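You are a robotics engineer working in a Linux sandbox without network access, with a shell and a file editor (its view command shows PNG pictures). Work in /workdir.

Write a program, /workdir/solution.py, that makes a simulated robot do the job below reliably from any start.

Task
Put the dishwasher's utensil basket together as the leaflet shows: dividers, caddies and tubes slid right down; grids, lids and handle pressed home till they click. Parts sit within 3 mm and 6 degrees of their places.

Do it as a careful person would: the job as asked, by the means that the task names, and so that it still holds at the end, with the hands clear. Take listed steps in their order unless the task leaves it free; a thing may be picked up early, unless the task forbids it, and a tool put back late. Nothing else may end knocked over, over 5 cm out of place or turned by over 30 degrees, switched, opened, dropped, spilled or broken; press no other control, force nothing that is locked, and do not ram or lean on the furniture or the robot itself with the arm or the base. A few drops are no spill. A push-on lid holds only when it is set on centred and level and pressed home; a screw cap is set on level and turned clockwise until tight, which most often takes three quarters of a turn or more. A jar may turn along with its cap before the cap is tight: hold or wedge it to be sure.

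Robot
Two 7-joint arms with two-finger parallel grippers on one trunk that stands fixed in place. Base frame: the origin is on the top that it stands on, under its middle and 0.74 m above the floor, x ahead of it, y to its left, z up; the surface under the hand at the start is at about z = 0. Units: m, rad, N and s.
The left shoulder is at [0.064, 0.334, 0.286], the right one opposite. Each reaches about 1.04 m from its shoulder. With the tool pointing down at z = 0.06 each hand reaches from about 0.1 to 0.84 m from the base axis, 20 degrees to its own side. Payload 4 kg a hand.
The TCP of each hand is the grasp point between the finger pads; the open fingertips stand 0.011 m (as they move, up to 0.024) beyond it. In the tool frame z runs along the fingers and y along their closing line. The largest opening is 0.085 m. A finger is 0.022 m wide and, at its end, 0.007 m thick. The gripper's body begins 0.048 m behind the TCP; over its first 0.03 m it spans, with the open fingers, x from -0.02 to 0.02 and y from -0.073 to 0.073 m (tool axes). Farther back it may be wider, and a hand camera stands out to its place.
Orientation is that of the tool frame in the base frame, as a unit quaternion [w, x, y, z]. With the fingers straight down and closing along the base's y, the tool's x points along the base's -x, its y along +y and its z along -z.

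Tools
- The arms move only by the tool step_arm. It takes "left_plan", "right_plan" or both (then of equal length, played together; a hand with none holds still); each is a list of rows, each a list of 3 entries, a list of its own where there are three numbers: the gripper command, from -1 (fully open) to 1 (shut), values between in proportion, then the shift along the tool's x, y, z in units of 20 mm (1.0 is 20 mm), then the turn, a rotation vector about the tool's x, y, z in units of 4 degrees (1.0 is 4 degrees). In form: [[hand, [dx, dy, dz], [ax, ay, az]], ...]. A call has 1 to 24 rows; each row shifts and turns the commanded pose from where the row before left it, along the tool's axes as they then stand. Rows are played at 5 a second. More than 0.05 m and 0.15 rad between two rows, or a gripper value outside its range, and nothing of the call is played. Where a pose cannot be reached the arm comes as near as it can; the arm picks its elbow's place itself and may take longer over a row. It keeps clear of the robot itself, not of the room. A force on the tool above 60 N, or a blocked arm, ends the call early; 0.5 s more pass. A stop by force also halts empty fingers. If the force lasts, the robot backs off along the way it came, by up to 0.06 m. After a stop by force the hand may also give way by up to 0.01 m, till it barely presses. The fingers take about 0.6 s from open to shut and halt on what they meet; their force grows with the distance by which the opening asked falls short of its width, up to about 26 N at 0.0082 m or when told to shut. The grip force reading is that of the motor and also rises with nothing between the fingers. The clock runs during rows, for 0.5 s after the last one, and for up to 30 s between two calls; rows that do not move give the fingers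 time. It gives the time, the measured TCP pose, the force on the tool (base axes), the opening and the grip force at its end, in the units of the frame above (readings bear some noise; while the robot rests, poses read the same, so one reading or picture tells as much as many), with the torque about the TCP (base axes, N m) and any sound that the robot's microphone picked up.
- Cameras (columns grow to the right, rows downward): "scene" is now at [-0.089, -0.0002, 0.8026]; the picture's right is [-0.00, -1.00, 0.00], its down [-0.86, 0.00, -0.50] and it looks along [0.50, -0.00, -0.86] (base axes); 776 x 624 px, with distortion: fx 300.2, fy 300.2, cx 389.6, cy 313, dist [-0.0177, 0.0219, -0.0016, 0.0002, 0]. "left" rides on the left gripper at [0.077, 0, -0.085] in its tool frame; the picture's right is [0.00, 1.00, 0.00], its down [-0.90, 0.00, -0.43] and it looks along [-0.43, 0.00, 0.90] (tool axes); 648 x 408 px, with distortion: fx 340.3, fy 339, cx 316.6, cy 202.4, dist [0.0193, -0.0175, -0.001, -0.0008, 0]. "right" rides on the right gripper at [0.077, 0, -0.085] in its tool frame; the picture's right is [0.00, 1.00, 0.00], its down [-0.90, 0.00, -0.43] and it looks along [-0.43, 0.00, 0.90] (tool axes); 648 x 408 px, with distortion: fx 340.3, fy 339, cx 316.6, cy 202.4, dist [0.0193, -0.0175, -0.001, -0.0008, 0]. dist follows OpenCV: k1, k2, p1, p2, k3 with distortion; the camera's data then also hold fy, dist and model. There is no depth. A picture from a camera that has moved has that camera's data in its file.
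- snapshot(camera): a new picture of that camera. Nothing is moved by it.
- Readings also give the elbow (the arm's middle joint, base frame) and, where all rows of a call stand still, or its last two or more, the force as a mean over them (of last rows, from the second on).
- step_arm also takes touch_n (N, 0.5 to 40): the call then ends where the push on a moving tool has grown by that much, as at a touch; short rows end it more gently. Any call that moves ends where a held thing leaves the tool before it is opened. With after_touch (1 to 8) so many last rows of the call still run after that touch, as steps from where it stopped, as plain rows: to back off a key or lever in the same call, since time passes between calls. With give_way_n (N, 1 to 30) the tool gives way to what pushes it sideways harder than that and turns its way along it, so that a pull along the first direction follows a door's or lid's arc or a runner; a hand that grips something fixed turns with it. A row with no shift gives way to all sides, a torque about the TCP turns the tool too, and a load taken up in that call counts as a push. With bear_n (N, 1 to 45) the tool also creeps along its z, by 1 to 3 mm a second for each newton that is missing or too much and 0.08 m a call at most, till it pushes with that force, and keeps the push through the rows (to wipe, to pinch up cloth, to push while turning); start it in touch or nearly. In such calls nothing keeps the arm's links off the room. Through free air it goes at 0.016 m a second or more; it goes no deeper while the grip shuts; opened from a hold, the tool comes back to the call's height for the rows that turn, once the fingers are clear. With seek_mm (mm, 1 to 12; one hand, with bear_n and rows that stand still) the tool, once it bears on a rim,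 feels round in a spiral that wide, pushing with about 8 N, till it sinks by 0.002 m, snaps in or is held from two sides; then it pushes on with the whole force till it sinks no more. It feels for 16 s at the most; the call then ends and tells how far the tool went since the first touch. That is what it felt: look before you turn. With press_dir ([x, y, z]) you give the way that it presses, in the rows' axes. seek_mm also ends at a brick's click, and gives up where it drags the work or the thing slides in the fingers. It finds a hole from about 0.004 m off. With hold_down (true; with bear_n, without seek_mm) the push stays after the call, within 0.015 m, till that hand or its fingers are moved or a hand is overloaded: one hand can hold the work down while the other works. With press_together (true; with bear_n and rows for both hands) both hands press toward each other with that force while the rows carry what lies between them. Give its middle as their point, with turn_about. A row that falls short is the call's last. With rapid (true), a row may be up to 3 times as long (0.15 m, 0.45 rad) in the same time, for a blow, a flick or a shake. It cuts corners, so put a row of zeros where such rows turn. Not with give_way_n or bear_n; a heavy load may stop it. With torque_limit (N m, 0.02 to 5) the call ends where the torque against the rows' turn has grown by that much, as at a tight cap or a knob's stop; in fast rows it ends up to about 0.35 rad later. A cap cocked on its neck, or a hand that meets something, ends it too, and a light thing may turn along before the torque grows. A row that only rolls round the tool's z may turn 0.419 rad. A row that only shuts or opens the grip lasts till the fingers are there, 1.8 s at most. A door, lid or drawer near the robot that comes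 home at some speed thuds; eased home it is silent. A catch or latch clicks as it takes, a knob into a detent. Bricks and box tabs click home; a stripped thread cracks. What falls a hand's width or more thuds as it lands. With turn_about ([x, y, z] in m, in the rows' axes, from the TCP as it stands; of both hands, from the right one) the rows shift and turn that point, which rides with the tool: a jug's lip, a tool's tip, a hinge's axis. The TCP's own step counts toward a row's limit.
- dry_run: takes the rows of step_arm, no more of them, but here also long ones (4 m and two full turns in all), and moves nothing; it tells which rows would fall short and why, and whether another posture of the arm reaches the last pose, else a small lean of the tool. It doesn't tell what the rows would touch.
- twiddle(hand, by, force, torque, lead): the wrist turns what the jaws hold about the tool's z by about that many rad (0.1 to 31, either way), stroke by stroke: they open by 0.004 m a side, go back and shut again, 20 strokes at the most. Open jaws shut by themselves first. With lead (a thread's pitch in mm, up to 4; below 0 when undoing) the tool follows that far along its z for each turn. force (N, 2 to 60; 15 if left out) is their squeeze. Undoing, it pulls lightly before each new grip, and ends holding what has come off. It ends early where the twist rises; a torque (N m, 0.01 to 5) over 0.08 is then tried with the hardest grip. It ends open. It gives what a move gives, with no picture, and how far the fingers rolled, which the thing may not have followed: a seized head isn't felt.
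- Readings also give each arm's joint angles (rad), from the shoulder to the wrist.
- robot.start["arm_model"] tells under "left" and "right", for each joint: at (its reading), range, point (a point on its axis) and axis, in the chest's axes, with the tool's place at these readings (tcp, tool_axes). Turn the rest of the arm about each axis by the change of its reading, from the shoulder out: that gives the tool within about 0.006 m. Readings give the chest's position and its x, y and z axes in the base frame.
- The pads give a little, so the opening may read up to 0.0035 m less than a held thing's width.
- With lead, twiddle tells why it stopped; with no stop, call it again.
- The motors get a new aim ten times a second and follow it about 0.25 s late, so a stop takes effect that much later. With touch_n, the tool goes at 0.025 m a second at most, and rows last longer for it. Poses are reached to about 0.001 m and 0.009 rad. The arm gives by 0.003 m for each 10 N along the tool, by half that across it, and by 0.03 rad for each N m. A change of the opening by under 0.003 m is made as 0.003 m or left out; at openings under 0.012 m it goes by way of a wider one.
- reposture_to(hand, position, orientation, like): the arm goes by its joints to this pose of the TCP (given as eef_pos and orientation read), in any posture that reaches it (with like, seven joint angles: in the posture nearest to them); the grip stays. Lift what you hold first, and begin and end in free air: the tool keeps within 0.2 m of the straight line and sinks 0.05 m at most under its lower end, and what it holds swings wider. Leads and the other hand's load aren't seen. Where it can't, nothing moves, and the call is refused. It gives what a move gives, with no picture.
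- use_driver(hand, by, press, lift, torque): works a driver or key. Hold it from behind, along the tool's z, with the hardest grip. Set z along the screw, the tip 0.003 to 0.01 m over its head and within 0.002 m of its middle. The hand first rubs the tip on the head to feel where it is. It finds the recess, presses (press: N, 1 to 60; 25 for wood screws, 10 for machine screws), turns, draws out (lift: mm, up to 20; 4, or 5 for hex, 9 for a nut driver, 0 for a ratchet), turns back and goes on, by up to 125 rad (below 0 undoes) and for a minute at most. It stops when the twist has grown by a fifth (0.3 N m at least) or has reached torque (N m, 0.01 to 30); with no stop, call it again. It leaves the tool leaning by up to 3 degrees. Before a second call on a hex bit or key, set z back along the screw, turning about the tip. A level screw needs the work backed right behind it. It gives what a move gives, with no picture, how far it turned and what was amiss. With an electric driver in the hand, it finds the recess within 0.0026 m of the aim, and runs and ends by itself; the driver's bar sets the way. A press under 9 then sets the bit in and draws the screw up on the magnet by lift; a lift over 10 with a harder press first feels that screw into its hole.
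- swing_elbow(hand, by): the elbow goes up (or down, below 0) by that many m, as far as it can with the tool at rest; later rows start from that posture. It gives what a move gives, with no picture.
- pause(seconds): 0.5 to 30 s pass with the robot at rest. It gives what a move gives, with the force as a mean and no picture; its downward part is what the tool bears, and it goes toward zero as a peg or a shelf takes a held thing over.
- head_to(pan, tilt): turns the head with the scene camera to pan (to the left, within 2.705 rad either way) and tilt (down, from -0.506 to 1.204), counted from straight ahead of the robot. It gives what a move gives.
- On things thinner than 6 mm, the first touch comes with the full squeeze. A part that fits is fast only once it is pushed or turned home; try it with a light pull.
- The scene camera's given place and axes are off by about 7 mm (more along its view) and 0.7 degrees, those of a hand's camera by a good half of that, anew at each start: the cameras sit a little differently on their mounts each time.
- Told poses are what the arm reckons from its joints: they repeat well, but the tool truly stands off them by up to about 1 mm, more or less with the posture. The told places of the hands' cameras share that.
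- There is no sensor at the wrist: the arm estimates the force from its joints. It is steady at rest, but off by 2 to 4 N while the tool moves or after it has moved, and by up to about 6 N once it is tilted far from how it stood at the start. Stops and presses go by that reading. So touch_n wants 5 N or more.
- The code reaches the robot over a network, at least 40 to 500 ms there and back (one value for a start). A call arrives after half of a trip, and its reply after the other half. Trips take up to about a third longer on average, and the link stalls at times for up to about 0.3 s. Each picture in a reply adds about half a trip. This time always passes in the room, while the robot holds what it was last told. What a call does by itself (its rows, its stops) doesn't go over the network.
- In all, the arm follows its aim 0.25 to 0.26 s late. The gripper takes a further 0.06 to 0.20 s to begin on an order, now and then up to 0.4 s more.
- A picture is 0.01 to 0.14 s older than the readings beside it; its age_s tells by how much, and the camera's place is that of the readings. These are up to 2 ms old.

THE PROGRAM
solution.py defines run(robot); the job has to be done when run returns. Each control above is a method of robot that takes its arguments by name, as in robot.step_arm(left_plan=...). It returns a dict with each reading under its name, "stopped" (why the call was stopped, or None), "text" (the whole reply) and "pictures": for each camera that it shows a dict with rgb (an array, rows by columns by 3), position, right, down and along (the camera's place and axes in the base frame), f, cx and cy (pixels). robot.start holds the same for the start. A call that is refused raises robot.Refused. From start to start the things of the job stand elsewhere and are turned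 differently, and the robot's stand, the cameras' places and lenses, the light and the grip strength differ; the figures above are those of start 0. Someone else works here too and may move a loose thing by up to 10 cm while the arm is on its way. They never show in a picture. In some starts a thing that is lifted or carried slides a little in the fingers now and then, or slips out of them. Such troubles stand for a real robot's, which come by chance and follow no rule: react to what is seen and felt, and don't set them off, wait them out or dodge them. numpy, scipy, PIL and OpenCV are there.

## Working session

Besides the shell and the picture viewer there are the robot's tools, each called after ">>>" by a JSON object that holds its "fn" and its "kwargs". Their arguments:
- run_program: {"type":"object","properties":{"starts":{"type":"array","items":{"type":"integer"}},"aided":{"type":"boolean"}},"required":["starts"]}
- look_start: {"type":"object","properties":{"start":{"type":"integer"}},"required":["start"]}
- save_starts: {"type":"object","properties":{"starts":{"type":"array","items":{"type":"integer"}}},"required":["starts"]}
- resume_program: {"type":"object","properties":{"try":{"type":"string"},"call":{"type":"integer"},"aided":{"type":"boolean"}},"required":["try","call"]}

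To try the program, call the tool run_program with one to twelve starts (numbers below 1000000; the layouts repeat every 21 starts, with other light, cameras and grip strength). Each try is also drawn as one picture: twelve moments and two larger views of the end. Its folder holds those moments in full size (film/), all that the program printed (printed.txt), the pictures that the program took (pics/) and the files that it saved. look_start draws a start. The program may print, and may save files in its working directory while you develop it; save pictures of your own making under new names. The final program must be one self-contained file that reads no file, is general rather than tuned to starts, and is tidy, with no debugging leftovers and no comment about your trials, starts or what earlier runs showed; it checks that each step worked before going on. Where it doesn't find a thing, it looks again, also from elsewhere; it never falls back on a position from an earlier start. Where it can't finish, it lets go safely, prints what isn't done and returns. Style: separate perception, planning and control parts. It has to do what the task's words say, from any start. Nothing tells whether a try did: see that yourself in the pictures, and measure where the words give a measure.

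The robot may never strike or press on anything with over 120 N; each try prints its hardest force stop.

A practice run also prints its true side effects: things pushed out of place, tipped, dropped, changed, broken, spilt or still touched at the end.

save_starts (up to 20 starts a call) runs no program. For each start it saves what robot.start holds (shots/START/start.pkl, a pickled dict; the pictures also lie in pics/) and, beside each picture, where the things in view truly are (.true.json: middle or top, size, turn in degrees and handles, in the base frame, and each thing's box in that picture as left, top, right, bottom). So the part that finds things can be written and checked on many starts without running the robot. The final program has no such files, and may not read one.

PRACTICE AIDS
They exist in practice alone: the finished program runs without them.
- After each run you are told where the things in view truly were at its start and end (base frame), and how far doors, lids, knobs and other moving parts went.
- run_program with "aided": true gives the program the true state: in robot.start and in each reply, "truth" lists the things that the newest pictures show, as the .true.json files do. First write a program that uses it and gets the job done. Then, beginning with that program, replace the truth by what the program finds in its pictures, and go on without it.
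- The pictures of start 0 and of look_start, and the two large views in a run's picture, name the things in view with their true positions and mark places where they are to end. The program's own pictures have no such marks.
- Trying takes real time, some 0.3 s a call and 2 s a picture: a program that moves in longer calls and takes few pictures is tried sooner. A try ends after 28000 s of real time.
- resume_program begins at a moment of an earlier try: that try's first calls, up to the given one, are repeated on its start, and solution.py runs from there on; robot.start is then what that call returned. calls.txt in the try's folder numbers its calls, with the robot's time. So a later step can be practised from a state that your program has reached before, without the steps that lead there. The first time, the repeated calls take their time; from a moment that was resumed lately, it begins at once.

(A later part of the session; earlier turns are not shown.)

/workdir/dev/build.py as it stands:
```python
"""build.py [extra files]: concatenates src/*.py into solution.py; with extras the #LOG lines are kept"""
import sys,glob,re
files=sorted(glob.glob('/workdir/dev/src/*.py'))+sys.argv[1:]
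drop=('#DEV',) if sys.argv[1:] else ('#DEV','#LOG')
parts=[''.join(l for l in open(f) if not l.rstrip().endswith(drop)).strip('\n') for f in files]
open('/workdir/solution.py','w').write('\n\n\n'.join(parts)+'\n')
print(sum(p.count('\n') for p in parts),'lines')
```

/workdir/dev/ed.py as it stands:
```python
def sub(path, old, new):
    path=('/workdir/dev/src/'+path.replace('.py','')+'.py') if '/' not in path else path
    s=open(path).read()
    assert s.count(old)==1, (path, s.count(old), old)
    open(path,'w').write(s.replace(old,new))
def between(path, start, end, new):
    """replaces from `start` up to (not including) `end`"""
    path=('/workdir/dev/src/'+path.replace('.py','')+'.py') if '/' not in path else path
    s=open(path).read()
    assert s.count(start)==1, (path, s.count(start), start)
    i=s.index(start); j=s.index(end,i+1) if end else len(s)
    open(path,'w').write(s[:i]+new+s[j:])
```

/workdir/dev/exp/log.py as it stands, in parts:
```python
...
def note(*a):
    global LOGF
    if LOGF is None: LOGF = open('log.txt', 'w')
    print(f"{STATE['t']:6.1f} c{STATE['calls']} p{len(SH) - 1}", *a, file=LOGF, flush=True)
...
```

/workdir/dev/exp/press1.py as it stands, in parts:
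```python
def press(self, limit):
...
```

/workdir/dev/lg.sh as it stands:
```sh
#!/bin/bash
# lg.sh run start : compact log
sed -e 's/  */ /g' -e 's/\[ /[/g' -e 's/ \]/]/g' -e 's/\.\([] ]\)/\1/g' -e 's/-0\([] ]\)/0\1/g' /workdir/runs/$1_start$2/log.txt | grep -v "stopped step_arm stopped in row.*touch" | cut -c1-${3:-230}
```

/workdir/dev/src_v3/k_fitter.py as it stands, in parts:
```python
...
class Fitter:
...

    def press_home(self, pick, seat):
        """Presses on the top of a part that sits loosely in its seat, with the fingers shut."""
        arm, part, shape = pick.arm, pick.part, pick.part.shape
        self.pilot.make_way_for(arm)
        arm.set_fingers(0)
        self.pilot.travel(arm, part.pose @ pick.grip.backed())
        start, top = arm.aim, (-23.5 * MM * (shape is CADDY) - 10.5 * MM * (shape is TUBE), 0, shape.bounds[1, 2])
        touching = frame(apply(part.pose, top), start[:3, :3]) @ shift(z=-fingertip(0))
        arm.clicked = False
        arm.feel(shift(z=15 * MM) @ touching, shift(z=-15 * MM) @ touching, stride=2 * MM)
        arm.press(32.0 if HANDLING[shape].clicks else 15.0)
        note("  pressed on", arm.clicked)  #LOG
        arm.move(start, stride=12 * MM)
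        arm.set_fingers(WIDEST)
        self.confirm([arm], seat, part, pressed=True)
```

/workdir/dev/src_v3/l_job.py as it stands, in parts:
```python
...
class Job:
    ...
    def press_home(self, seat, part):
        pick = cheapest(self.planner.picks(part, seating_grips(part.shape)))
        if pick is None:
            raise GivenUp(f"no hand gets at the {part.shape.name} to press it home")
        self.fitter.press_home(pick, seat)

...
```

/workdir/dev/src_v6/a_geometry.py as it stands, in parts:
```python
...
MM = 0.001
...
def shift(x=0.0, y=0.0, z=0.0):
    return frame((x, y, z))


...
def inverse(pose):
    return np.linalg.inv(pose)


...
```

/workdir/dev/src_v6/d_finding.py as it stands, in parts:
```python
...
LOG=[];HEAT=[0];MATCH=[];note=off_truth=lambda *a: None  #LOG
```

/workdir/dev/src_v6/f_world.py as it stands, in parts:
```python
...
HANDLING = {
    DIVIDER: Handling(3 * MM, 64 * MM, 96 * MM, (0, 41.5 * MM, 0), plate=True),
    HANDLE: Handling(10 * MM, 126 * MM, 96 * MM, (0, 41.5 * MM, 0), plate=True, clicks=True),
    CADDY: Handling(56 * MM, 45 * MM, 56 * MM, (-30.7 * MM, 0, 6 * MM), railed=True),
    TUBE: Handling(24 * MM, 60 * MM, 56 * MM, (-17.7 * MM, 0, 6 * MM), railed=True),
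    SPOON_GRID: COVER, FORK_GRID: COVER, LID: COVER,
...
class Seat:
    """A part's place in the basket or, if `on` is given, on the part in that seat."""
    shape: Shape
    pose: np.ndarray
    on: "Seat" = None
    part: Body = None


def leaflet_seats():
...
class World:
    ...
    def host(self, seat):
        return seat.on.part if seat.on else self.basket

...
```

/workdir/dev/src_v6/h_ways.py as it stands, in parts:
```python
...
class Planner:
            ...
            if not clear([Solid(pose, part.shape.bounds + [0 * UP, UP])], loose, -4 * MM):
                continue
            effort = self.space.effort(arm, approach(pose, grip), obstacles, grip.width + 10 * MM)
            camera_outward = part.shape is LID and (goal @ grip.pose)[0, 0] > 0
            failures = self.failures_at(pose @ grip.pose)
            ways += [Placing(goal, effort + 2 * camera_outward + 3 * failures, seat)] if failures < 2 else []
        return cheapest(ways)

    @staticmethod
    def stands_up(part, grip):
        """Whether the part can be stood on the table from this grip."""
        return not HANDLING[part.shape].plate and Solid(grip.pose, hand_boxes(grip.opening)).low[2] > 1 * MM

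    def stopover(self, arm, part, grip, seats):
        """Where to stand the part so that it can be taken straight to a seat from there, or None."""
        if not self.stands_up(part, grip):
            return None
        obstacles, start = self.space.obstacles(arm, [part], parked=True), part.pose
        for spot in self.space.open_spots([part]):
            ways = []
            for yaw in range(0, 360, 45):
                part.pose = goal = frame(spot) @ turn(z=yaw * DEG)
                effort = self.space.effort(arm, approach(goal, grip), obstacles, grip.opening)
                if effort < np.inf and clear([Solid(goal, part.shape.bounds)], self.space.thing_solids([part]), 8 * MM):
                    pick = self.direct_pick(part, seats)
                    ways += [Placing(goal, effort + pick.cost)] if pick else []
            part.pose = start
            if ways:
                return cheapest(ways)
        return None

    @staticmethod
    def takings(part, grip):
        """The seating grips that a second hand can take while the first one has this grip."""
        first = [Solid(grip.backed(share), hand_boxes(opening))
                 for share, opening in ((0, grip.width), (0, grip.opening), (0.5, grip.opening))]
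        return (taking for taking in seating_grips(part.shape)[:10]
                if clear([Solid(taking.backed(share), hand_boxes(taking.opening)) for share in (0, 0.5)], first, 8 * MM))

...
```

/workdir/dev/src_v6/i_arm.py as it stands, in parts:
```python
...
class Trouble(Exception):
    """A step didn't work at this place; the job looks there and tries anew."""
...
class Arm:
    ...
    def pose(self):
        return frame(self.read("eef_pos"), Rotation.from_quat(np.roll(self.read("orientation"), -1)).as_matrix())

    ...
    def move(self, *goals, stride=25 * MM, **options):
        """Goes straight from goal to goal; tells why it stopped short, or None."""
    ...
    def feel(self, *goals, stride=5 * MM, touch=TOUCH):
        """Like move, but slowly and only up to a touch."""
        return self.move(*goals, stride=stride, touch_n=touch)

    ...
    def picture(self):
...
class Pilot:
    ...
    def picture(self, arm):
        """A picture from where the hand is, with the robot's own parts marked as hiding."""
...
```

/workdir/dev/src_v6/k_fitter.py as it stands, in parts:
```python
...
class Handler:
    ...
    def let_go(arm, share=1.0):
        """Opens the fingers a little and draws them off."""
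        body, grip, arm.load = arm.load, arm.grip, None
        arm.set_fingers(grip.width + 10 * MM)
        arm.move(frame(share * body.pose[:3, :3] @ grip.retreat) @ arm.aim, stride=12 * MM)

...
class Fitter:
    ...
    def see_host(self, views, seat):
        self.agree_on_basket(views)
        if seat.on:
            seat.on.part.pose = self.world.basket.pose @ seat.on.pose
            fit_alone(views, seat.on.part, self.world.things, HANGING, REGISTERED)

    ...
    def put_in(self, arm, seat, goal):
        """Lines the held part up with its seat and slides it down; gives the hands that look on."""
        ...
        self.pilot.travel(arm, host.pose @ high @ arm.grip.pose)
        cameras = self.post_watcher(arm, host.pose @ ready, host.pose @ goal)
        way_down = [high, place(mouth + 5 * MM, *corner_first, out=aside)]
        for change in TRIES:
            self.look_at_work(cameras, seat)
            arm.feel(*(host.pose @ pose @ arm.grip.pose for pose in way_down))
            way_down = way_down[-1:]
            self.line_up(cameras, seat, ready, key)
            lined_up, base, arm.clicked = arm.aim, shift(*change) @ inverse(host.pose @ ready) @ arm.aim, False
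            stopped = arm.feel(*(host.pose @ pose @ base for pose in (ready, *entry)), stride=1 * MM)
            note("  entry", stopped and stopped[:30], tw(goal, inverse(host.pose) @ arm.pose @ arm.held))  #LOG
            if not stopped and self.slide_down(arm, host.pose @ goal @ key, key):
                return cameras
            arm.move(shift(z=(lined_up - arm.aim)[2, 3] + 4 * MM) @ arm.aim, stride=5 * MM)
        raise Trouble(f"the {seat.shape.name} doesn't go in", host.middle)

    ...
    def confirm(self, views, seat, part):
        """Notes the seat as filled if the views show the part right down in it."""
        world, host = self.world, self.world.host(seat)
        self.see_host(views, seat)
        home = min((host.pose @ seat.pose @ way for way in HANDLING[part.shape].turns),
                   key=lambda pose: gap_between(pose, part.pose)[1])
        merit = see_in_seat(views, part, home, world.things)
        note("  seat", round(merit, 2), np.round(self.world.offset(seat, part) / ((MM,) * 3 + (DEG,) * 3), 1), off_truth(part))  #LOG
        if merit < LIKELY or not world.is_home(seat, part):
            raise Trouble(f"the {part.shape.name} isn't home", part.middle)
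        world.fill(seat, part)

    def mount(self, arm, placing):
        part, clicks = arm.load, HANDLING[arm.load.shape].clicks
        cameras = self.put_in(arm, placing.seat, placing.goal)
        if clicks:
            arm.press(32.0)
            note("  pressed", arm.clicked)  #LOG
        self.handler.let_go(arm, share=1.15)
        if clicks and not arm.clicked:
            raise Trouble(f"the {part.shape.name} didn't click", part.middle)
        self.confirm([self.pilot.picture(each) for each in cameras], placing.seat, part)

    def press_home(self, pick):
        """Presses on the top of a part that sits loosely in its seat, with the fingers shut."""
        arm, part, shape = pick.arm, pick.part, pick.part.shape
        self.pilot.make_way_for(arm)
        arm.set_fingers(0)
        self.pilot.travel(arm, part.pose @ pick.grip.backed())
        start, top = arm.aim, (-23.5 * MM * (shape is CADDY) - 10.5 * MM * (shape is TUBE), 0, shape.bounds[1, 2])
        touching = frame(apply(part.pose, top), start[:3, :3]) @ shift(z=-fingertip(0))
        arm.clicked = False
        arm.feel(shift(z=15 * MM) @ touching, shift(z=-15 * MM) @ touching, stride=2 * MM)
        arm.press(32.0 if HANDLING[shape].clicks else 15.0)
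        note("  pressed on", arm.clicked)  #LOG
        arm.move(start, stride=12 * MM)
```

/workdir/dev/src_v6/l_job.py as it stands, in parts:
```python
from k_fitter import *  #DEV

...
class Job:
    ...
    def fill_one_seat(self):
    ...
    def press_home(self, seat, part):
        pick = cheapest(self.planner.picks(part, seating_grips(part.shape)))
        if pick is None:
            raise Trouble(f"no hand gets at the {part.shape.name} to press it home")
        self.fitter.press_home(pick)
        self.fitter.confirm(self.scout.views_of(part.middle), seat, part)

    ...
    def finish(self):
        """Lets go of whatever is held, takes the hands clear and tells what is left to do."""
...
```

```bash
cd /workdir/dev; cat ed.py; python3 - <<'E'
from ed import *
sub('f_world','''    on: "Seat" = None
    part: Body = None
''','''    on: "Seat" = None
    part: Body = None
    clicked: bool = False
''')
sub('k_fitter','''        world, host = self.world, self.world.host(seat)
        self.see_host(views, seat)
        home =''','''        world, host = self.world, self.world.host(seat)
        self.see_host(views, seat)
        home =''')
between('k_fitter','    def mount(self, arm, placing):','    def press_home(self, pick):','''    @staticmethod
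    @contextmanager
    def listening(arm, seat):
        """Takes a click that is heard meanwhile as the seat's; a part that should click has to."""
        arm.clicked = False
        try:
            yield
        finally:
            seat.clicked |= arm.clicked
        if HANDLING[seat.shape].clicks and not seat.clicked:
            raise Trouble(f"the {seat.shape.name} didn't click", arm.pose[:3, 3])

    def mount(self, arm, placing):
        part = arm.load
        with self.listening(arm, placing.seat):
            cameras = self.put_in(arm, placing.seat, placing.goal)
            if HANDLING[part.shape].clicks:
                arm.press(32.0)
                note("  pressed", arm.clicked)  #LOG
            self.handler.let_go(arm, share=1.15)
        self.confirm([self.pilot.picture(each) for each in cameras], placing.seat, part)

''')
sub('k_fitter','''            lined_up, base, arm.clicked = arm.aim, shift(*change) @ inverse(host.pose @ ready) @ arm.aim, False
''','''            lined_up, base = arm.aim, shift(*change) @ inverse(host.pose @ ready) @ arm.aim
''')
sub('k_fitter','def press_home(self, pick):','def press_home(self, pick, seat):')
sub('k_fitter','''        arm.clicked = False
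        arm.feel(shift(z=15 * MM) @ touching, shift(z=-15 * MM) @ touching, stride=2 * MM)
        arm.press(32.0 if HANDLING[shape].clicks else 15.0)
        note("  pressed on", arm.clicked)  #LOG
        arm.move(start, stride=12 * MM)
''','''        with self.listening(arm, seat):
            arm.feel(shift(z=15 * MM) @ touching, shift(z=-15 * MM) @ touching, stride=2 * MM)
            arm.press(32.0 if HANDLING[shape].clicks else 15.0)
            note("  pressed on", arm.clicked)  #LOG
            arm.move(start, stride=12 * MM)
''')
sub('l_job','self.fitter.press_home(pick)','self.fitter.press_home(pick, seat)')
E
grep -n "clicked" src/*.py; grep -h "heard" ../runs/*/log.txt | awk '{$1=$2=$3="";print}' | sort | uniq -c; cat src/h_ways.py
```

```text
def sub(path, old, new):
    path=('/workdir/dev/src/'+path.replace('.py','')+'.py') if '/' not in path else path
    s=open(path).read()
    assert s.count(old)==1, (path, s.count(old), old)
    open(path,'w').write(s.replace(old,new))
def between(path, start, end, new):
    """replaces from `start` up to (not including) `end`"""
    path=('/workdir/dev/src/'+path.replace('.py','')+'.py') if '/' not in path else path
    s=open(path).read()
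    assert s.count(start)==1, (path, s.count(start), start)
    i=s.index(start); j=s.index(end,i+1) if end else len(s)
    open(path,'w').write(s[:i]+new+s[j:])
src/f_world.py:45:    clicked: bool = False
src/i_arm.py:25:        self.command, self.clicked = -1.0, False
src/i_arm.py:57:        self.clicked |= any(sound in str(reply.get("heard")) for sound in ("snap", "click"))
src/i_arm.py:117:        while not self.clicked and abs(self.read("ft_force")[2]) < limit and depth < 24 * MM:
src/k_fitter.py:318:        arm.clicked = False
src/k_fitter.py:322:            seat.clicked |= arm.clicked
src/k_fitter.py:323:        if HANDLING[seat.shape].clicks and not seat.clicked:
src/k_fitter.py:332:                note("  pressed", arm.clicked)  #LOG
src/k_fitter.py:347:            note("  pressed on", arm.clicked)  #LOG
      1    heard pop
      4    heard snap
     33    heard thud
from g_routes import *  #DEV


# ======================================================================
# Planning: how a part gets to its seat
# ======================================================================

MEETING_PLACE = np.array([0.36, 0.0, 0.27])
POURING_LEAN, POURING_ANGLE = 50, 145      # degrees, of the hand on the basket and of the basket


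@dataclass
class Pick:
    arm: object
    part: Body
    grip: Grip
    cost: float


@dataclass
class Placing:
    """Where a held part goes next: into a seat, into the other hand or, with neither, onto the table."""
    goal: np.ndarray        # in the frame of the seat's host, or else in the base frame
    cost: float
    seat: Seat = None
    taking: Grip = None


def cheapest(options):
    return min((option for option in options if option and option.cost < np.inf),
               key=lambda option: option.cost, default=None)


def approach(pose, grip):
    """Poses of the tool on its way off a thing at this pose, with the grip opened."""
    away = unit(pose[:3, :3] @ grip.retreat)
    poses = [frame(away * distance) @ pose @ grip.pose for distance in (0 if grip.seating else 3.5 * MM, 0.03, 0.07)]
    return [*poses, shift(z=0.06) @ poses[-1]]


class Planner:
    def __init__(self, world, space):
        self.world, self.space = world, space
        self.failed = []        # poses of the tool at which something went wrong

    def failures_at(self, tool, reach=8 * MM, turned=8 * DEG):
        gaps = [gap_between(tool, pose) for pose in self.failed]
        return sum(distance < reach and angle < turned for distance, angle in gaps)

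    def picks(self, part, grips):
        """The ways to take hold of the part with these grips."""
        itself = [Solid(part.pose, part.shape.hull, 0.3 * MM)]
        around = [TABLE, *self.space.thing_solids([part])]
        obstacles = {arm: self.space.obstacles(arm, [part], parked=True) + itself for arm in self.space.arms}
        for grip in grips:
            poses = approach(part.pose, grip)
            if not clear([Solid(poses[0], finger_boxes(grip.width))], around):
                continue
            ways = []
            for arm in self.space.arms:
                across = 1.5 * (part.middle[1] * arm.kinematics.shoulder[1] < -0.03)
                effort = self.space.effort(arm, poses, obstacles[arm], grip.opening)
                ways += [Pick(arm, part, grip, grip.cost + across + effort)] if effort < np.inf else []
            yield from sorted(ways, key=lambda way: way.cost)

    def direct_pick(self, part, seats):
        """The best way to take the part straight to one of the seats, or None."""
        ways = []
        for pick in self.picks(part, seating_grips(part.shape)):
            if not ways or pick.cost < cheapest(ways).cost:
                seating = self.seating(pick.arm, part, pick.grip, seats)
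                setbacks = 3 * self.failures_at(part.pose @ pick.grip.pose)
                ways += [replace(pick, cost=pick.cost + seating.cost + setbacks)] if seating else []
        return cheapest(ways)

    def best_pick(self, parts, seats):
        """A pick that leads to a seat, at once or by a second grip; failing that, one that moves a part."""
        direct, fallback = cheapest(self.direct_pick(part, seats) for part in parts), None
        if direct:
            return direct
        for part in sorted(parts, key=is_upright):
            grips = [grip for grip in pinches(part) if not self.failures_at(part.pose @ grip.pose)]
            fallback = fallback or next(self.picks(part, grips), None)
            useful = (grip for grip in grips if self.stands_up(part, grip) or any(self.takings(part, grip)))
            for pick in islice(self.picks(part, useful), 30):
                if self.onward(pick.arm, part, pick.grip, seats):
                    return pick
        return fallback

    def onward(self, arm, part, grip, seats):
        """What brings a part that is held like this nearer to a seat, or None."""
        return (self.seating(arm, part, grip, seats) or self.stopover(arm, part, grip, seats)
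                or self.handover(arm, part, grip, seats))

    def seating(self, arm, part, grip, seats):
        if not grip.seating:
            return None
        obstacles, ways = self.space.obstacles(arm, [part], parked=True), []
        loose = self.space.thing_solids([part, *self.world.assembly])
        for seat, way in product(seats, HANDLING[part.shape].turns):
            goal = seat.pose @ way
            pose = self.world.host(seat).pose @ goal
            if not clear([Solid(pose, part.shape.bounds + [0 * UP, UP])], loose, -4 * MM):
                continue
            effort = self.space.effort(arm, approach(pose, grip), obstacles, grip.width + 10 * MM)
            camera_outward = part.shape is LID and (goal @ grip.pose)[0, 0] > 0
            failures = self.failures_at(pose @ grip.pose)
            ways += [Placing(goal, effort + 2 * camera_outward + 3 * failures, seat)] if failures < 2 else []
        return cheapest(ways)

    @staticmethod
    def stands_up(part, grip):
        """Whether the part can be stood on the table from this grip."""
        return not HANDLING[part.shape].plate and Solid(grip.pose, hand_boxes(grip.opening)).low[2] > 1 * MM

    def stopover(self, arm, part, grip, seats):
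        """Where to stand the part so that it can be taken straight to a seat from there, or None."""
        if not self.stands_up(part, grip):
            return None
        obstacles, start = self.space.obstacles(arm, [part], parked=True), part.pose
        for spot in self.space.open_spots([part]):
            ways = []
            for yaw in range(0, 360, 45):
                part.pose = goal = frame(spot) @ turn(z=yaw * DEG)
                effort = self.space.effort(arm, approach(goal, grip), obstacles, grip.opening)
                if effort < np.inf and clear([Solid(goal, part.shape.bounds)], self.space.thing_solids([part]), 8 * MM):
                    pick = self.direct_pick(part, seats)
                    ways += [Placing(goal, effort + pick.cost)] if pick else []
            part.pose = start
            if ways:
                return cheapest(ways)
        return None

    @staticmethod
    def takings(part, grip):
        """The seating grips that a second hand can take while the first one has this grip."""
        first = [Solid(grip.backed(share), hand_boxes(opening))
                 for share, opening in ((0, grip.width), (0, grip.opening), (0.5, grip.opening))]
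        return (taking for taking in seating_grips(part.shape)[:10]
                if clear([Solid(taking.backed(share), hand_boxes(taking.opening)) for share in (0, 0.5)], first, 8 * MM))

    def handover(self, arm, part, grip, seats):
        """Where in the air the other hand can take the part over and go on to a seat, or None."""
        taker = self.space.other(arm)
        takings = (taking for taking in self.takings(part, grip) if self.seating(taker, part, taking, seats))
        obstacles = {each: self.space.obstacles(each, [part], parked=True) for each in (arm, taker)}
        across = unit(taker.kinematics.shoulder - arm.kinematics.shoulder)
        ways = []
        for taking, axes in product(islice(takings, 2), Rotation.random(1500, 0).as_matrix()):
            giving_way, taking_way = axes @ grip.pose[:3, 2], axes @ taking.pose[:3, 2]
            if max(giving_way[2], taking_way[2]) > 0.15 or unit(giving_way - taking_way) @ across < 0.75:
                continue
            goal = frame(MEETING_PLACE, axes) @ frame(-part.shape.middle)
            paths = {arm: [goal @ grip.backed(share) for share in (0, 2)],
                     taker: [goal @ taking.backed(share) for share in (0, 1, 2)]}
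            effort = sum(self.space.effort(each, paths[each], obstacles[each], WIDEST) for each in paths)
            if effort < np.inf:
                giving, coming = (arm_solids(each, each.kinematics.solve(paths[each][0]), WIDEST) for each in paths)
                if clear(giving[:2], coming, 40 * MM) and clear(coming[:2], giving, 40 * MM):
                    ways.append(Placing(goal, taking.cost + effort + giving_way[2] + taking_way[2], taking=taking))
        return cheapest(ways)

    def laying(self, arm, part, grip):
        """Where to lay the held part down in the open, as flat as the hand allows; or None."""
        obstacles = self.space.obstacles(arm, [part], parked=True)
        roll = 50 * DEG * (HANDLING[part.shape].plate and grip.width < 20 * MM)
        tilt = frame(axes=(turn(x=roll) @ DOWN @ inverse(grip.pose))[:3, :3])
        rest = resting(part.shape, np.eye(4) if self.stands_up(part, grip) and grip.seating else tilt)
        rest = shift(z=max(0.0, -Solid(rest @ grip.pose, hand_boxes(grip.width)).low[2])) @ rest
        for spot in self.space.open_spots([part]):
            goals = [frame(spot) @ turn(z=yaw * DEG) @ rest for yaw in range(0, 360, 30)]
            way = cheapest(Placing(goal, self.space.effort(arm, approach(goal, grip), obstacles, grip.opening))
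                           for goal in goals
                           if clear([Solid(goal, part.shape.bounds)], self.space.thing_solids([part])))
            if way:
                return way.goal
        return None

    def dragging(self, part):
        """A pick with shut fingers that drags a part into the open, and the shift to make; or None."""
        others = [Solid(solid.pose, solid.boxes) for solid in (*self.space.thing_solids([part]), MAST)]
        moves = []
        for direction in (rotation((0, 0, angle))[:, 0] for angle in np.radians(range(0, 360, 15))):
            steps = (direction * length for length in np.arange(10, 160, 10) * MM)
            moves += takewhile(lambda move: clear([Solid(frame(move + 3 * MM * UP) @ part.pose, part.shape.hull)], others), steps)
        if not moves:
            return None
        move = moves[self.space.openness(part.middle * (1, 1, 0) + moves, others).argmax()]
        grips = []
        for lean, yaw in product((0, 20, -20, 40, -40), range(0, 360, 45)):
            tool = frame(part.middle) @ turn(z=yaw * DEG) @ turn(y=lean * DEG) @ DOWN @ shift(z=-fingertip(0))
            while separation(tool, finger_boxes(20 * MM), part.pose, part.shape.bounds[None]) < 1 * MM:
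                tool = shift(z=2 * MM) @ tool
            grips.append(Grip(inverse(part.pose) @ tool, 0.0, part.pose[2, :3] * 50 * MM, abs(lean) / 20))
        for pick in self.picks(part, [grip for grip in grips if not self.failures_at(part.pose @ grip.pose)]):
            if self.can_shift(pick, frame(move) @ part.pose, [part]):
                return pick, move
        return None

    def can_shift(self, pick, goal, without):
        obstacles = self.space.obstacles(pick.arm, without, parked=True)
        return self.space.effort(pick.arm, approach(goal, pick.grip), obstacles, pick.grip.opening) < 2

    def basket_spots(self, near, in_the_way):
        """Poses of the basket, the nearest first, clear of these solids and with room for what will hang on it."""
        world = self.world
        early = {*INNER_PARTS, *(seat.shape for seat in world.next_seats())}
        others = self.space.thing_solids([*world.assembly, *(part for shape in early for part in world.loose(shape))])
        taken = [(inverse(world.basket.pose) @ body.pose, body.shape.bounds) for body in world.assembly]
        needed = []
        for seat in world.seats:
            if HANDLING[seat.shape].railed and not seat.part:
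                grip = seating_grips(seat.shape)[0]
                needed += [(seat.pose, seat.shape.bounds), (seat.pose @ grip.pose, hand_boxes(grip.opening))]
        moves = [(*offset[:2], yaw * DEG) for offset in lattice_of(5 * MM, 0.12, 0.09, 0) for yaw in (0, 8, -8, 16, -16)]
        moves.sort(key=lambda move: np.hypot(*move[:2]) + 0.12 * abs(move[2]))
        for extra, (x, y, yaw) in [(1.5 * MM, moves[0]), *product((7 * MM, 2 * MM), moves)]:
            pose = shift(x, y) @ near @ turn(z=yaw) if x or y or yaw else near
            if all(clear((Solid(pose @ place, boxes) for place, boxes in room), obstacles, extra)
                   for room, obstacles in ((taken, in_the_way), (needed, others))):
                yield pose

    def basket_slide(self, well_off):
        """A pick with which to slide the basket to where it has room, and that pose; None if it may stay."""
        basket, assembly = self.world.basket, self.world.assembly
        in_the_way = [Solid(part.pose, part.shape.bounds, 80 * MM) for part in well_off]
        if next(self.basket_spots(basket.pose, in_the_way), basket.pose) is basket.pose:
            return None
        goal = next(self.basket_spots(basket.pose, in_the_way + self.space.thing_solids(assembly)), None)
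        grips = [grip for grip in pinches(basket, leans=[0])
                 if abs(grip.pose[1, 1]) > 0.9 and not self.failures_at(basket.pose @ grip.pose, 25 * MM, np.pi)]
        return next(((pick, goal) for pick in self.picks(basket, grips)
                     if goal is not None and self.can_shift(pick, goal, assembly)), None)

    def basket_return(self, arm, place):
        """Where to stand the held basket: at that place, unless something lies there now."""
        pick, spots = Pick(arm, arm.load, arm.grip, 0.0), self.basket_spots(place, self.space.thing_solids())
        return next((pose for pose in islice(spots, 200) if self.can_shift(pick, pose, [])), place)

    def pouring(self):
        """A pick of the basket, a spot on the table and the tool's poses that tip it out there; or None."""
        basket = self.world.basket
        grips = [grip for grip in pinches(basket, leans=(POURING_LEAN, -POURING_LEAN))
                 if abs(grip.pose[1, 1]) > 0.9 and not self.failures_at(basket.pose @ grip.pose, 35 * MM, np.pi)]
        picks, spots = list(islice(self.picks(basket, grips), 24)), self.space.open_spots([basket])
        others = [*self.space.thing_solids([basket]), MAST, *map(base_solid, self.space.arms)]
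        for height, pick in product((25 * MM, 60 * MM, 100 * MM), picks):
            obstacles, ways = self.space.obstacles(pick.arm, [basket], parked=True), []
            for spot, yaw in product(spots, range(0, 360, 20)):
                poses = pouring_poses(frame(spot + UP * height) @ turn(z=yaw * DEG), np.sign(pick.grip.pose[0, 2]))
                if clear((Solid(pose, basket.shape.bounds) for pose in poses[::-1]), others, 10 * MM):
                    tools = [pose @ pick.grip.pose for pose in poses]
                    ways.append((self.space.effort(pick.arm, tools, obstacles, pick.grip.width), spot, tools))
            effort, spot, tools = min(ways, key=lambda way: way[0], default=(np.inf, None, None))
            if effort < np.inf:
                return pick, spot, tools
        return None


def pouring_poses(spot, end):
    """Poses that tip the basket over its end (1 or -1) towards the spot's x, and then draw it off."""
    lip, poses = np.array([end * BASKET.bounds[1, 0], 0, BASKET.bounds[1, 2]]), []
    for angle in np.radians(np.linspace(POURING_LEAN, POURING_ANGLE, 8)):
        tipped = turn(y=angle) @ turn(z=np.pi * (end < 0)) @ frame(-lip)
        height = np.interp(angle, (POURING_LEAN * DEG, np.pi / 2), (80 * MM, 0))
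        poses.append(spot @ shift(z=height - Solid(tipped, BASKET.bounds).low[2]) @ tipped)
    return [*poses, poses[-1] @ shift(z=-90 * MM)]
```

```bash
cd /workdir/runs; grep -l "heard pop" */log.txt; f=$(grep -l "heard pop" */log.txt); grep -B8 -A6 "heard pop" $f | cut -c1-170; cd ../dev; cat > exp/one.py <<'E'
def experiment(job):
    job.fill_one_seat()
    job.finish()
E
python3 build.py exp/log.py exp/resume.py exp/one.py
```

```text
026_start31/log.txt
2074.2 c844 p235   pressed True
2081.4 c850 p237   seat 0.71 [-0.1 -0.   0.1 -0.2 -0.  -0.1] truth[1.3, 0.3, 0.1, 0.0] tilt 0
2081.4 c850 p237 == fork grid right from [ 0.082 -0.12   0.012] seat lean 22 cost 2.2
2106.6 c856 p238 see fork grid 0.87 [ 1.   0.2  0.8  0.   0.  -0.8] truth[2.2, -0.0, -0.4, 0.1] tilt 0
2113.0 c859 p238 gripped 0.0061 [-0.6 -0.3 -0.7 -0.1 -0.1  0.2]
2114.6 c860 p238   -> seat [-0.078  0.     0.092] 180 0.0
2130.0 c864 p238   watcher [0.3  0.1  0.25]
2133.6 c868 p240 work [0.79 0.61] held [-2.7 -0.2 -0.7 -0.   0.2  0.1] host [-0.1 -1.   0.1 -0.   0.  -0.1]
2137.7 c869 p240    heard pop
2141.2 c873 p242 work [0.78 0.65] held [-0.2 -0.2 -0.2  0.3 -0.1 -0. ] host [-0.2  0.2 -0.1 -0.  -0.   0. ]
2141.2 c873 p242   miss [-1.9 -1.1  0.6 -0.1 -0.3 -0.2]
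2147.4 c878 p244 work [0.75 0.66] held [ 0.  -0.2  0.1  0.2 -0.   0. ] host [-0.  -0.3  0.   0.  -0.  -0.1]
2147.4 c878 p244   miss [-0.4 -0.9  0.3 -0.1 -0.4 -0.2]
2154.0 c883 p246 work [0.75 0.66] held [ 0.2 -0.1  0.2  0.2 -0.1  0. ] host [ 0.1 -0.1 -0.   0.   0.   0. ]
2154.0 c883 p246   miss [-0.1 -0.7  0.2 -0.2 -0.3 -0.2]
2974 lines
```

>>> {"fn": "resume_program", "kwargs": {"try": "027_start31", "call": 501, "aided": true}}

```text
start 31: the program ran to its end; ended at 2950 s after 854 calls; force stops 0; side effects: ub lid0 is still touched; picture: runs/029_start31/film.png
truly, at the start (base frame, m): utensil basket middle [0.457, 0.091, 0.05], turned 93.0 degrees; basket divider middle [0.392, 0.521, 0.052], turned -94.0 degrees; side caddy middle [0.259, 0.528, 0.039], turned 152.0 degrees; chopstick tube middle [0.456, -0.14, 0.044], turned -180.0 degrees; basket divider middle [0.387, 0.446, 0.052], turned -94.0 degrees; side caddy middle [0.27, 0.377, 0.039], turned -47.0 degrees; chopstick tube middle [0.456, -0.22, 0.044], turned -180.0 degrees; caddy lid middle [0.36, -0.18, 0.017], turned -90.0 degrees; fork grid middle [0.081, -0.12, 0.013], turned 11.0 degrees; spoon grid middle [0.245, -0.18, 0.017], turned -90.0 degrees; caddy lid middle [0.36, -0.258, 0.017], turned -90.0 degrees; fork grid middle [0.245, -0.258, 0.017], turned -90.0 degrees; spoon grid middle [0.37, -0.102, 0.017], turned -90.0 degrees; basket handle middle [0.382, 0.37, 0.082], turned -94.0 degrees; utensil basket leaflet middle [0.627, 0.167, 0.133], turned -90.0 degrees; grid tray middle [0.34, -0.18, 0.006], turned -90.0 degrees
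truly, at the end (base frame, m): utensil basket middle [0.495, 0.007, 0.05], turned 77.0 degrees; basket divider middle [0.48, -0.043, 0.052], turned 77.0 degrees; side caddy middle [0.52, 0.135, 0.035], turned 78.0 degrees; chopstick tube middle [0.455, -0.189, 0.044], turned 172.0 degrees; basket divider middle [0.503, 0.059, 0.052], turned 77.0 degrees; side caddy middle [0.331, 0.059, 0.029], turned 178.0 degrees; chopstick tube middle [0.444, -0.268, 0.044], turned 172.0 degrees; caddy lid middle [0.467, 0.166, 0.14], turned -101.0 degrees; fork grid middle [0.474, -0.068, 0.105], turned -102.0 degrees; spoon grid middle [0.497, 0.033, 0.105], turned 78.0 degrees; caddy lid middle [0.29, 0.059, 0.032], turned 86.0 degrees; fork grid middle [0.509, 0.083, 0.105], turned 77.0 degrees; spoon grid middle [0.486, -0.018, 0.105], turned 78.0 degrees; basket handle middle [0.384, 0.529, 0.082], turned -70.0 degrees; utensil basket leaflet middle [0.654, 0.159, 0.133], turned -90.0 degrees; divider tray middle [0.303, 0.577, 0.012], turned -70.0 degrees
Traceback (most recent call last):
  File "solution.py", line 3008, in run
    experiment(job)
    ~~~~~~~~~~^^^^^
  File "solution.py", line 3016, in experiment
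    job.fill_one_seat()
    ~~~~~~~~~~~~~~~~~^^
  File "solution.py", line 2786, in fill_one_seat
    raise GivenUp(f"a {seats[0].shape.name} could not be put in")
<run_path>.GivenUp: a caddy lid could not be put in
```

```bash
cd /workdir/dev; ./lg.sh 029 31 170 | grep -v "recheck\|route" | head -90; ls ../runs/029_start31 ../runs/027_start31; sed -n 480,490p ../runs/027_start31/calls.txt
```

```text
1268.2 c19 p1 pressed on False
1269.7 c20 p1 TROUBLE the caddy lid didn't click
1298.9 c34 p5 follow basket 0.73 [0.6 -1.8 0.2 0 0 0.7] truth[1.1, -0.1, 9.1, 0.3] tilt 0
1298.9 c34 p5 seated? caddy lid 0.08 truth[-8.9, 269.9, -2.0, -2.3] tilt 0
1298.9 c34 p5 seated? caddy lid 0.65 truth[1.3, 0.2, 0.6, -0.3] tilt 0
1298.9 c34 p5 world basket(398,151,59|92) leaflet(607,165,132|-0) caddy(400,19,35|-88) caddy(389,282,35|92) tube(458,-140,43|180) tube(458,-220,43|180) tray(342,-179,4|90
1298.9 c34 p5 == caddy lid left from [0.399 0.016 0.077] seat lean 1 cost 0.0
1320.3 c39 p6 see caddy lid 0.65 [-0.1 -0.4 -0.2 -1.4 0.8 0.4] truth[1.5, 0.0, 0.3, 0.1] tilt 0
1327.7 c42 p6 gripped 0.0061 [0 -0.2 -0.3 0 -0.2 -0.2]
1329.2 c43 p6 -> seat [0 0 0.062] 0 0.0
1354.0 c49 p6 watcher [0.49 0.19 0.22]
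1357.4 c53 p8 basket? 0.06 [3.2 1.4 -0.1 0 0 -0.6]
1357.4 c53 p8 see basket 0.18 [56.6 39.8 0 0 0 -27] truth[-17.6, -133.0, 8.9, -40.7] tilt 0
1357.4 c53 p8 basket? 0.06 [3.2 1.4 0 0 0 -0.6]
1357.4 c53 p8 see basket 0.18 [56.6 39.8 0 0 0 -27] truth[-17.6, -133.0, 8.9, -40.7] tilt 0
1357.4 c53 p8 TROUBLE the basket isn't where it was
1396.9 c67 p12 follow basket 0.51 [98.7 132.1 0.1 0 0 -6.6] truth[-2.3, -52.4, 9.0, -0.4] tilt 0
1396.9 c67 p12 tumbled handle 0.17 -0.01 0.3 [0.569 0.257 0.024] 100 truth[176.4, -256.3, -57.7, -21.0] tilt 2
1396.9 c67 p12 world basket(497,283,59|86) leaflet(607,165,132|-0) caddy(483,152,35|-94) caddy(503,414,35|86) tube(458,-141,43|180) tube(458,-222,43|-180) tray(342,-179,4
1396.9 c67 p12 -> seat [0 0 0.062] 0 0.0
1438.3 c73 p12 watcher [0.4 0.33 0.22]
1441.8 c77 p14 basket? 0.48 [5 1 0.1 0 0 0.5]
1441.8 c77 p14 work [0.64 0.75] held [-6 -0.5 1.4 0.2 -20.7 -0.1] host [5.8 18.4 0.5 0.2 0 -0.4]
1452.0 c82 p16 work [0.71 0.73] held [-0.1 -0.5 -0.2 0 0.4 -0.2] host [0 -1.3 -0.3 0.1 -0.2 0.3]
1452.0 c82 p16 miss [1 -0.7 58.5 0.2 0.3 -0.3]
1458.5 c87 p18 work [0.69 0.72] held [0.1 -0.6 0 0.2 0 -0.2] host [0.3 0 0.1 0 0.1 -0.2]
1458.5 c87 p18 miss [1 -0.5 58.1 0 0.2 -0.1]
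1465.1 c92 p20 work [0.69 0.73] held [0.1 -0.5 -0.2 0.1 -0.1 -0.3] host [0.5 0.7 -0.2 -0.3 -0.1 -0.2]
1465.1 c92 p20 miss [-0.2 -0.6 58.5 0.3 -0.2 0.1]
1471.7 c97 p22 work [0.68 0.73] held [0.1 -0.5 -0.2 0.1 0.4 -0.2] host [-0.5 -1.5 0 0.1 0.2 0.7]
1471.7 c97 p22 miss [1.4 -0.7 58.4 0.1 0.1 -0.6]
1478.2 c102 p24 work [0.69 0.73] held [0.1 -0.5 -0.2 0 0.2 -0.2] host [0.6 0.5 -0.1 -0.1 0 -0.5]
1478.2 c102 p24 miss [0.7 -0.3 58.5 0.1 0.1 -0.2]
1484.9 c107 p26 work [0.71 0.73] held [0.3 -0.4 0.1 0 0.1 -0.3] host [0.8 1 0.3 0.4 0 -0.4]
1484.9 c107 p26 miss [0.4 0.3 58 0.2 0.3 0.2]
1490.2 c109 p26 entry stopped in row 7 (left hand): [1.3 1.6 71.2 0.1 0.4 -0.1]
1495.0 c114 p28 work [0.68 0.73] held [0.2 -0.7 0.2 0 -0.1 -0.3] host [-0.8 -0.1 0 0 0.1 0.5]
1501.8 c119 p30 work [0.69 0.72] held [-0.1 -0.6 0.2 0.2 0.1 -0.2] host [0.1 -0.4 0.2 -0.3 -0.1 -0.5]
1501.8 c119 p30 miss [-0.1 0 57.8 0 0.2 0.2]
1508.3 c124 p32 work [0.7 0.73] held [0.3 -0.6 0 0.1 0.1 -0.3] host [0.4 0.7 -0.2 0.1 0.1 -0.5]
1508.3 c124 p32 miss [-0.9 0.2 58.2 0 0.1 0.7]
1514.9 c129 p34 work [0.7 0.74] held [0 -0.7 0.2 0.1 0.1 -0.2] host [-0.4 -1 0.2 -0.1 0 0.1]
1514.9 c129 p34 miss [0.1 0.5 57.9 0 0.3 0.6]
1521.5 c134 p36 work [0.69 0.72] held [-0.3 -0.7 0.3 0.1 0 -0.2] host [0.1 0 0.1 0 -0.1 -0.2]
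1521.5 c134 p36 miss [0.4 0.1 57.6 0.1 0.2 0.8]
1528.3 c139 p38 work [0.7 0.74] held [0.2 -0.7 0.1 0 0.2 -0.3] host [0.6 1.1 -0.3 0 0.1 0.3]
1528.3 c139 p38 miss [-1.2 0.6 58.3 0.1 0.3 0.5]
1535.0 c144 p40 work [0.69 0.74] held [0.1 -0.6 0.3 0.1 -0.1 -0.3] host [-0.1 -0.9 0.3 0 0 -1.4]
1535.0 c144 p40 miss [-0.5 1.3 57.8 0 0.2 1.9]
1540.3 c146 p40 entry stopped in row 7 (left hand): [0.4 1.6 70.9 -0.1 0 1.7]
1544.9 c151 p42 work [0.69 0.73] held [-0.2 -0.7 0.3 0 0.4 -0.3] host [0.4 -0.5 -0.1 0.1 -0.1 0.6]
1551.7 c156 p44 work [0.7 0.73] held [-0.3 -0.6 0.3 0 -0.2 -0.2] host [0.2 0.3 0.1 0 0.1 0.1]
1551.7 c156 p44 miss [0.3 1.2 57.8 0 0.3 1.1]
1558.2 c161 p46 work [0.69 0.73] held [-0.1 -0.7 0.3 0 0.2 -0.2] host [-0.1 -0.1 0 0 0 -1.3]
1558.2 c161 p46 miss [0.2 0.8 57.8 0 0.3 2.4]
1564.7 c166 p48 work [0.7 0.73] held [-0.1 -0.5 0.2 0 0.1 -0.2] host [0.5 0.2 0.2 0 0 0.6]
1564.7 c166 p48 miss [0 2.1 57.7 0 0.3 1.4]
1571.1 c171 p50 work [0.7 0.74] held [0 -0.4 0.1 0.1 0.3 -0.2] host [0.6 -0.3 -0.1 0.2 0 0.3]
1571.1 c171 p50 miss [0.7 2.5 58.1 0 0.7 1]
1577.6 c176 p52 work [0.68 0.72] held [0.1 -0.5 -0.1 0.1 0.2 -0.1] host [1.1 0.4 -0.2 -0.2 0 0]
1577.6 c176 p52 miss [-0.4 3.3 58.6 -0.1 0.5 1]
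1584.2 c181 p54 work [0.68 0.72] held [0.1 -0.5 -0.2 0 0.2 -0.2] host [0 0.7 -0.1 -0.1 0 0.5]
1584.2 c181 p54 miss [-1.1 3 58.5 0 0.4 0.5]
1589.4 c183 p54 entry stopped in row 6 (left hand): [0 4.2 71.3 -0.1 0.2 0.3]
1594.1 c188 p56 work [0.68 0.73] held [0.1 -0.5 0.2 0 0.2 -0.3] host [-0.5 -0.7 0.2 0.1 -0.2 -1.7]
1600.8 c193 p58 work [0.69 0.73] held [-0.1 -0.4 0.4 0 0.4 -0.2] host [0.6 0.1 0 -0.1 0 -0.6]
1600.8 c193 p58 miss [-0.1 3.2 57.8 0.2 0.4 2.5]
1607.4 c198 p60 work [0.68 0.73] held [-0.1 -0.5 0.2 0.1 0.1 -0.2] host [0.2 -0.3 -0.1 0.1 0 0]
1607.4 c198 p60 miss [0.6 3.2 57.9 0 0.5 2.2]
1614.0 c203 p62 work [0.69 0.73] held [-0.5 -0.7 0.5 0.1 -0.4 -0.2] host [-0.9 -0.2 0.2 0 0.2 1.3]
1614.0 c203 p62 miss [1.5 2.3 57.4 -0.1 0.1 0.4]
1620.8 c208 p64 work [0.69 0.73] held [0.2 -0.5 0 0.1 0.2 -0.2] host [1.4 1.3 -0.2 -0.1 0.1 -1.3]
1620.8 c208 p64 miss [-0.9 4.7 58.3 -0.2 0.3 1.7]
1627.6 c213 p66 work [0.69 0.72] held [-0.2 -0.6 0.3 0.1 0 -0.2] host [-0.9 -1.5 0.2 0.1 -0.1 0.9]
1627.6 c213 p66 miss [1.5 3.3 57.7 -0.1 0.3 0.8]
1634.3 c218 p68 work [0.69 0.74] held [-0.3 -0.5 0.2 0.2 0.1 -0.2] host [0.4 0.6 -0.2 0 0 -0.3]
1634.3 c218 p68 miss [1 3.6 57.7 -0.1 0.3 1.2]
1639.7 c220 p68 entry stopped in row 7 (left hand): [0.8 4.1 70.9 0 0 0.9]
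1644.3 c225 p70 work [0.67 0.73] held [0 -0.5 0.1 0 0.2 -0.2] host [0.6 0.5 -0.2 0 0 0.2]
1651.0 c230 p72 work [0.7 0.73] held [0.3 -0.5 0 0.1 0.4 -0.2] host [0.4 0.1 -0.1 0 0.1 0.4]
1651.0 c230 p72 miss [-1.4 4.2 58.5 -0.2 0.5 0.1]
1657.7 c235 p74 work [0.69 0.73] held [0.2 -0.5 0.1 0.1 -0.1 -0.2] host [0.3 0 0.1 0.2 -0.1 -0.1]
1657.7 c235 p74 miss [-1 4.2 58.3 -0.1 0.4 0.2]
1664.2 c240 p76 work [0.71 0.73] held [0.1 -0.4 -0.1 0.1 0.3 -0.1] host [-0.2 -0.8 0.1 -0.3 0.1 -1.1]
1664.2 c240 p76 miss [-0.7 4.9 58.3 -0.2 0.3 1.3]
1670.7 c245 p78 work [0.69 0.73] held [0.4 -0.4 -0.1 0.1 0.1 -0.2] host [0.2 1 -0.1 0.2 -0.1 1.1]
1670.7 c245 p78 miss [-1.2 4.5 58.4 -0.1 0.5 0.2]
1677.4 c250 p80 work [0.68 0.72] held [0.1 -0.5 -0.1 0.1 -0.1 -0.2] host [0.2 0 -0.1 -0.2 0 -0.2]
1677.4 c250 p80 miss [-1.3 4.3 58.5 -0.2 0.2 0.4]
1684.0 c255 p82 work [0.7 0.73] held [-0.1 -0.6 -0.1 0.1 0.1 -0.2] host [-0.8 -1 0.3 0.1 0.1 -1]
../runs/027_start31:
calls.txt
film
film.png
log.txt
pics
printed.txt
shots.pkl
solution.py

../runs/029_start31:
calls.txt
film
film.png
log.txt
pics
printed.txt
shots.pkl
solution.py
480 1169.8 s step_arm
481 1171.2 s pause
482 1171.6 s snapshot
483 1173.4 s pause
484 1173.8 s snapshot
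485 1176.8 s step_arm
486 1178.7 s step_arm
487 1180.2 s pause
488 1181.0 s step_arm
489 1186.4 s reposture_to
490 1202.5 s reposture_to
```

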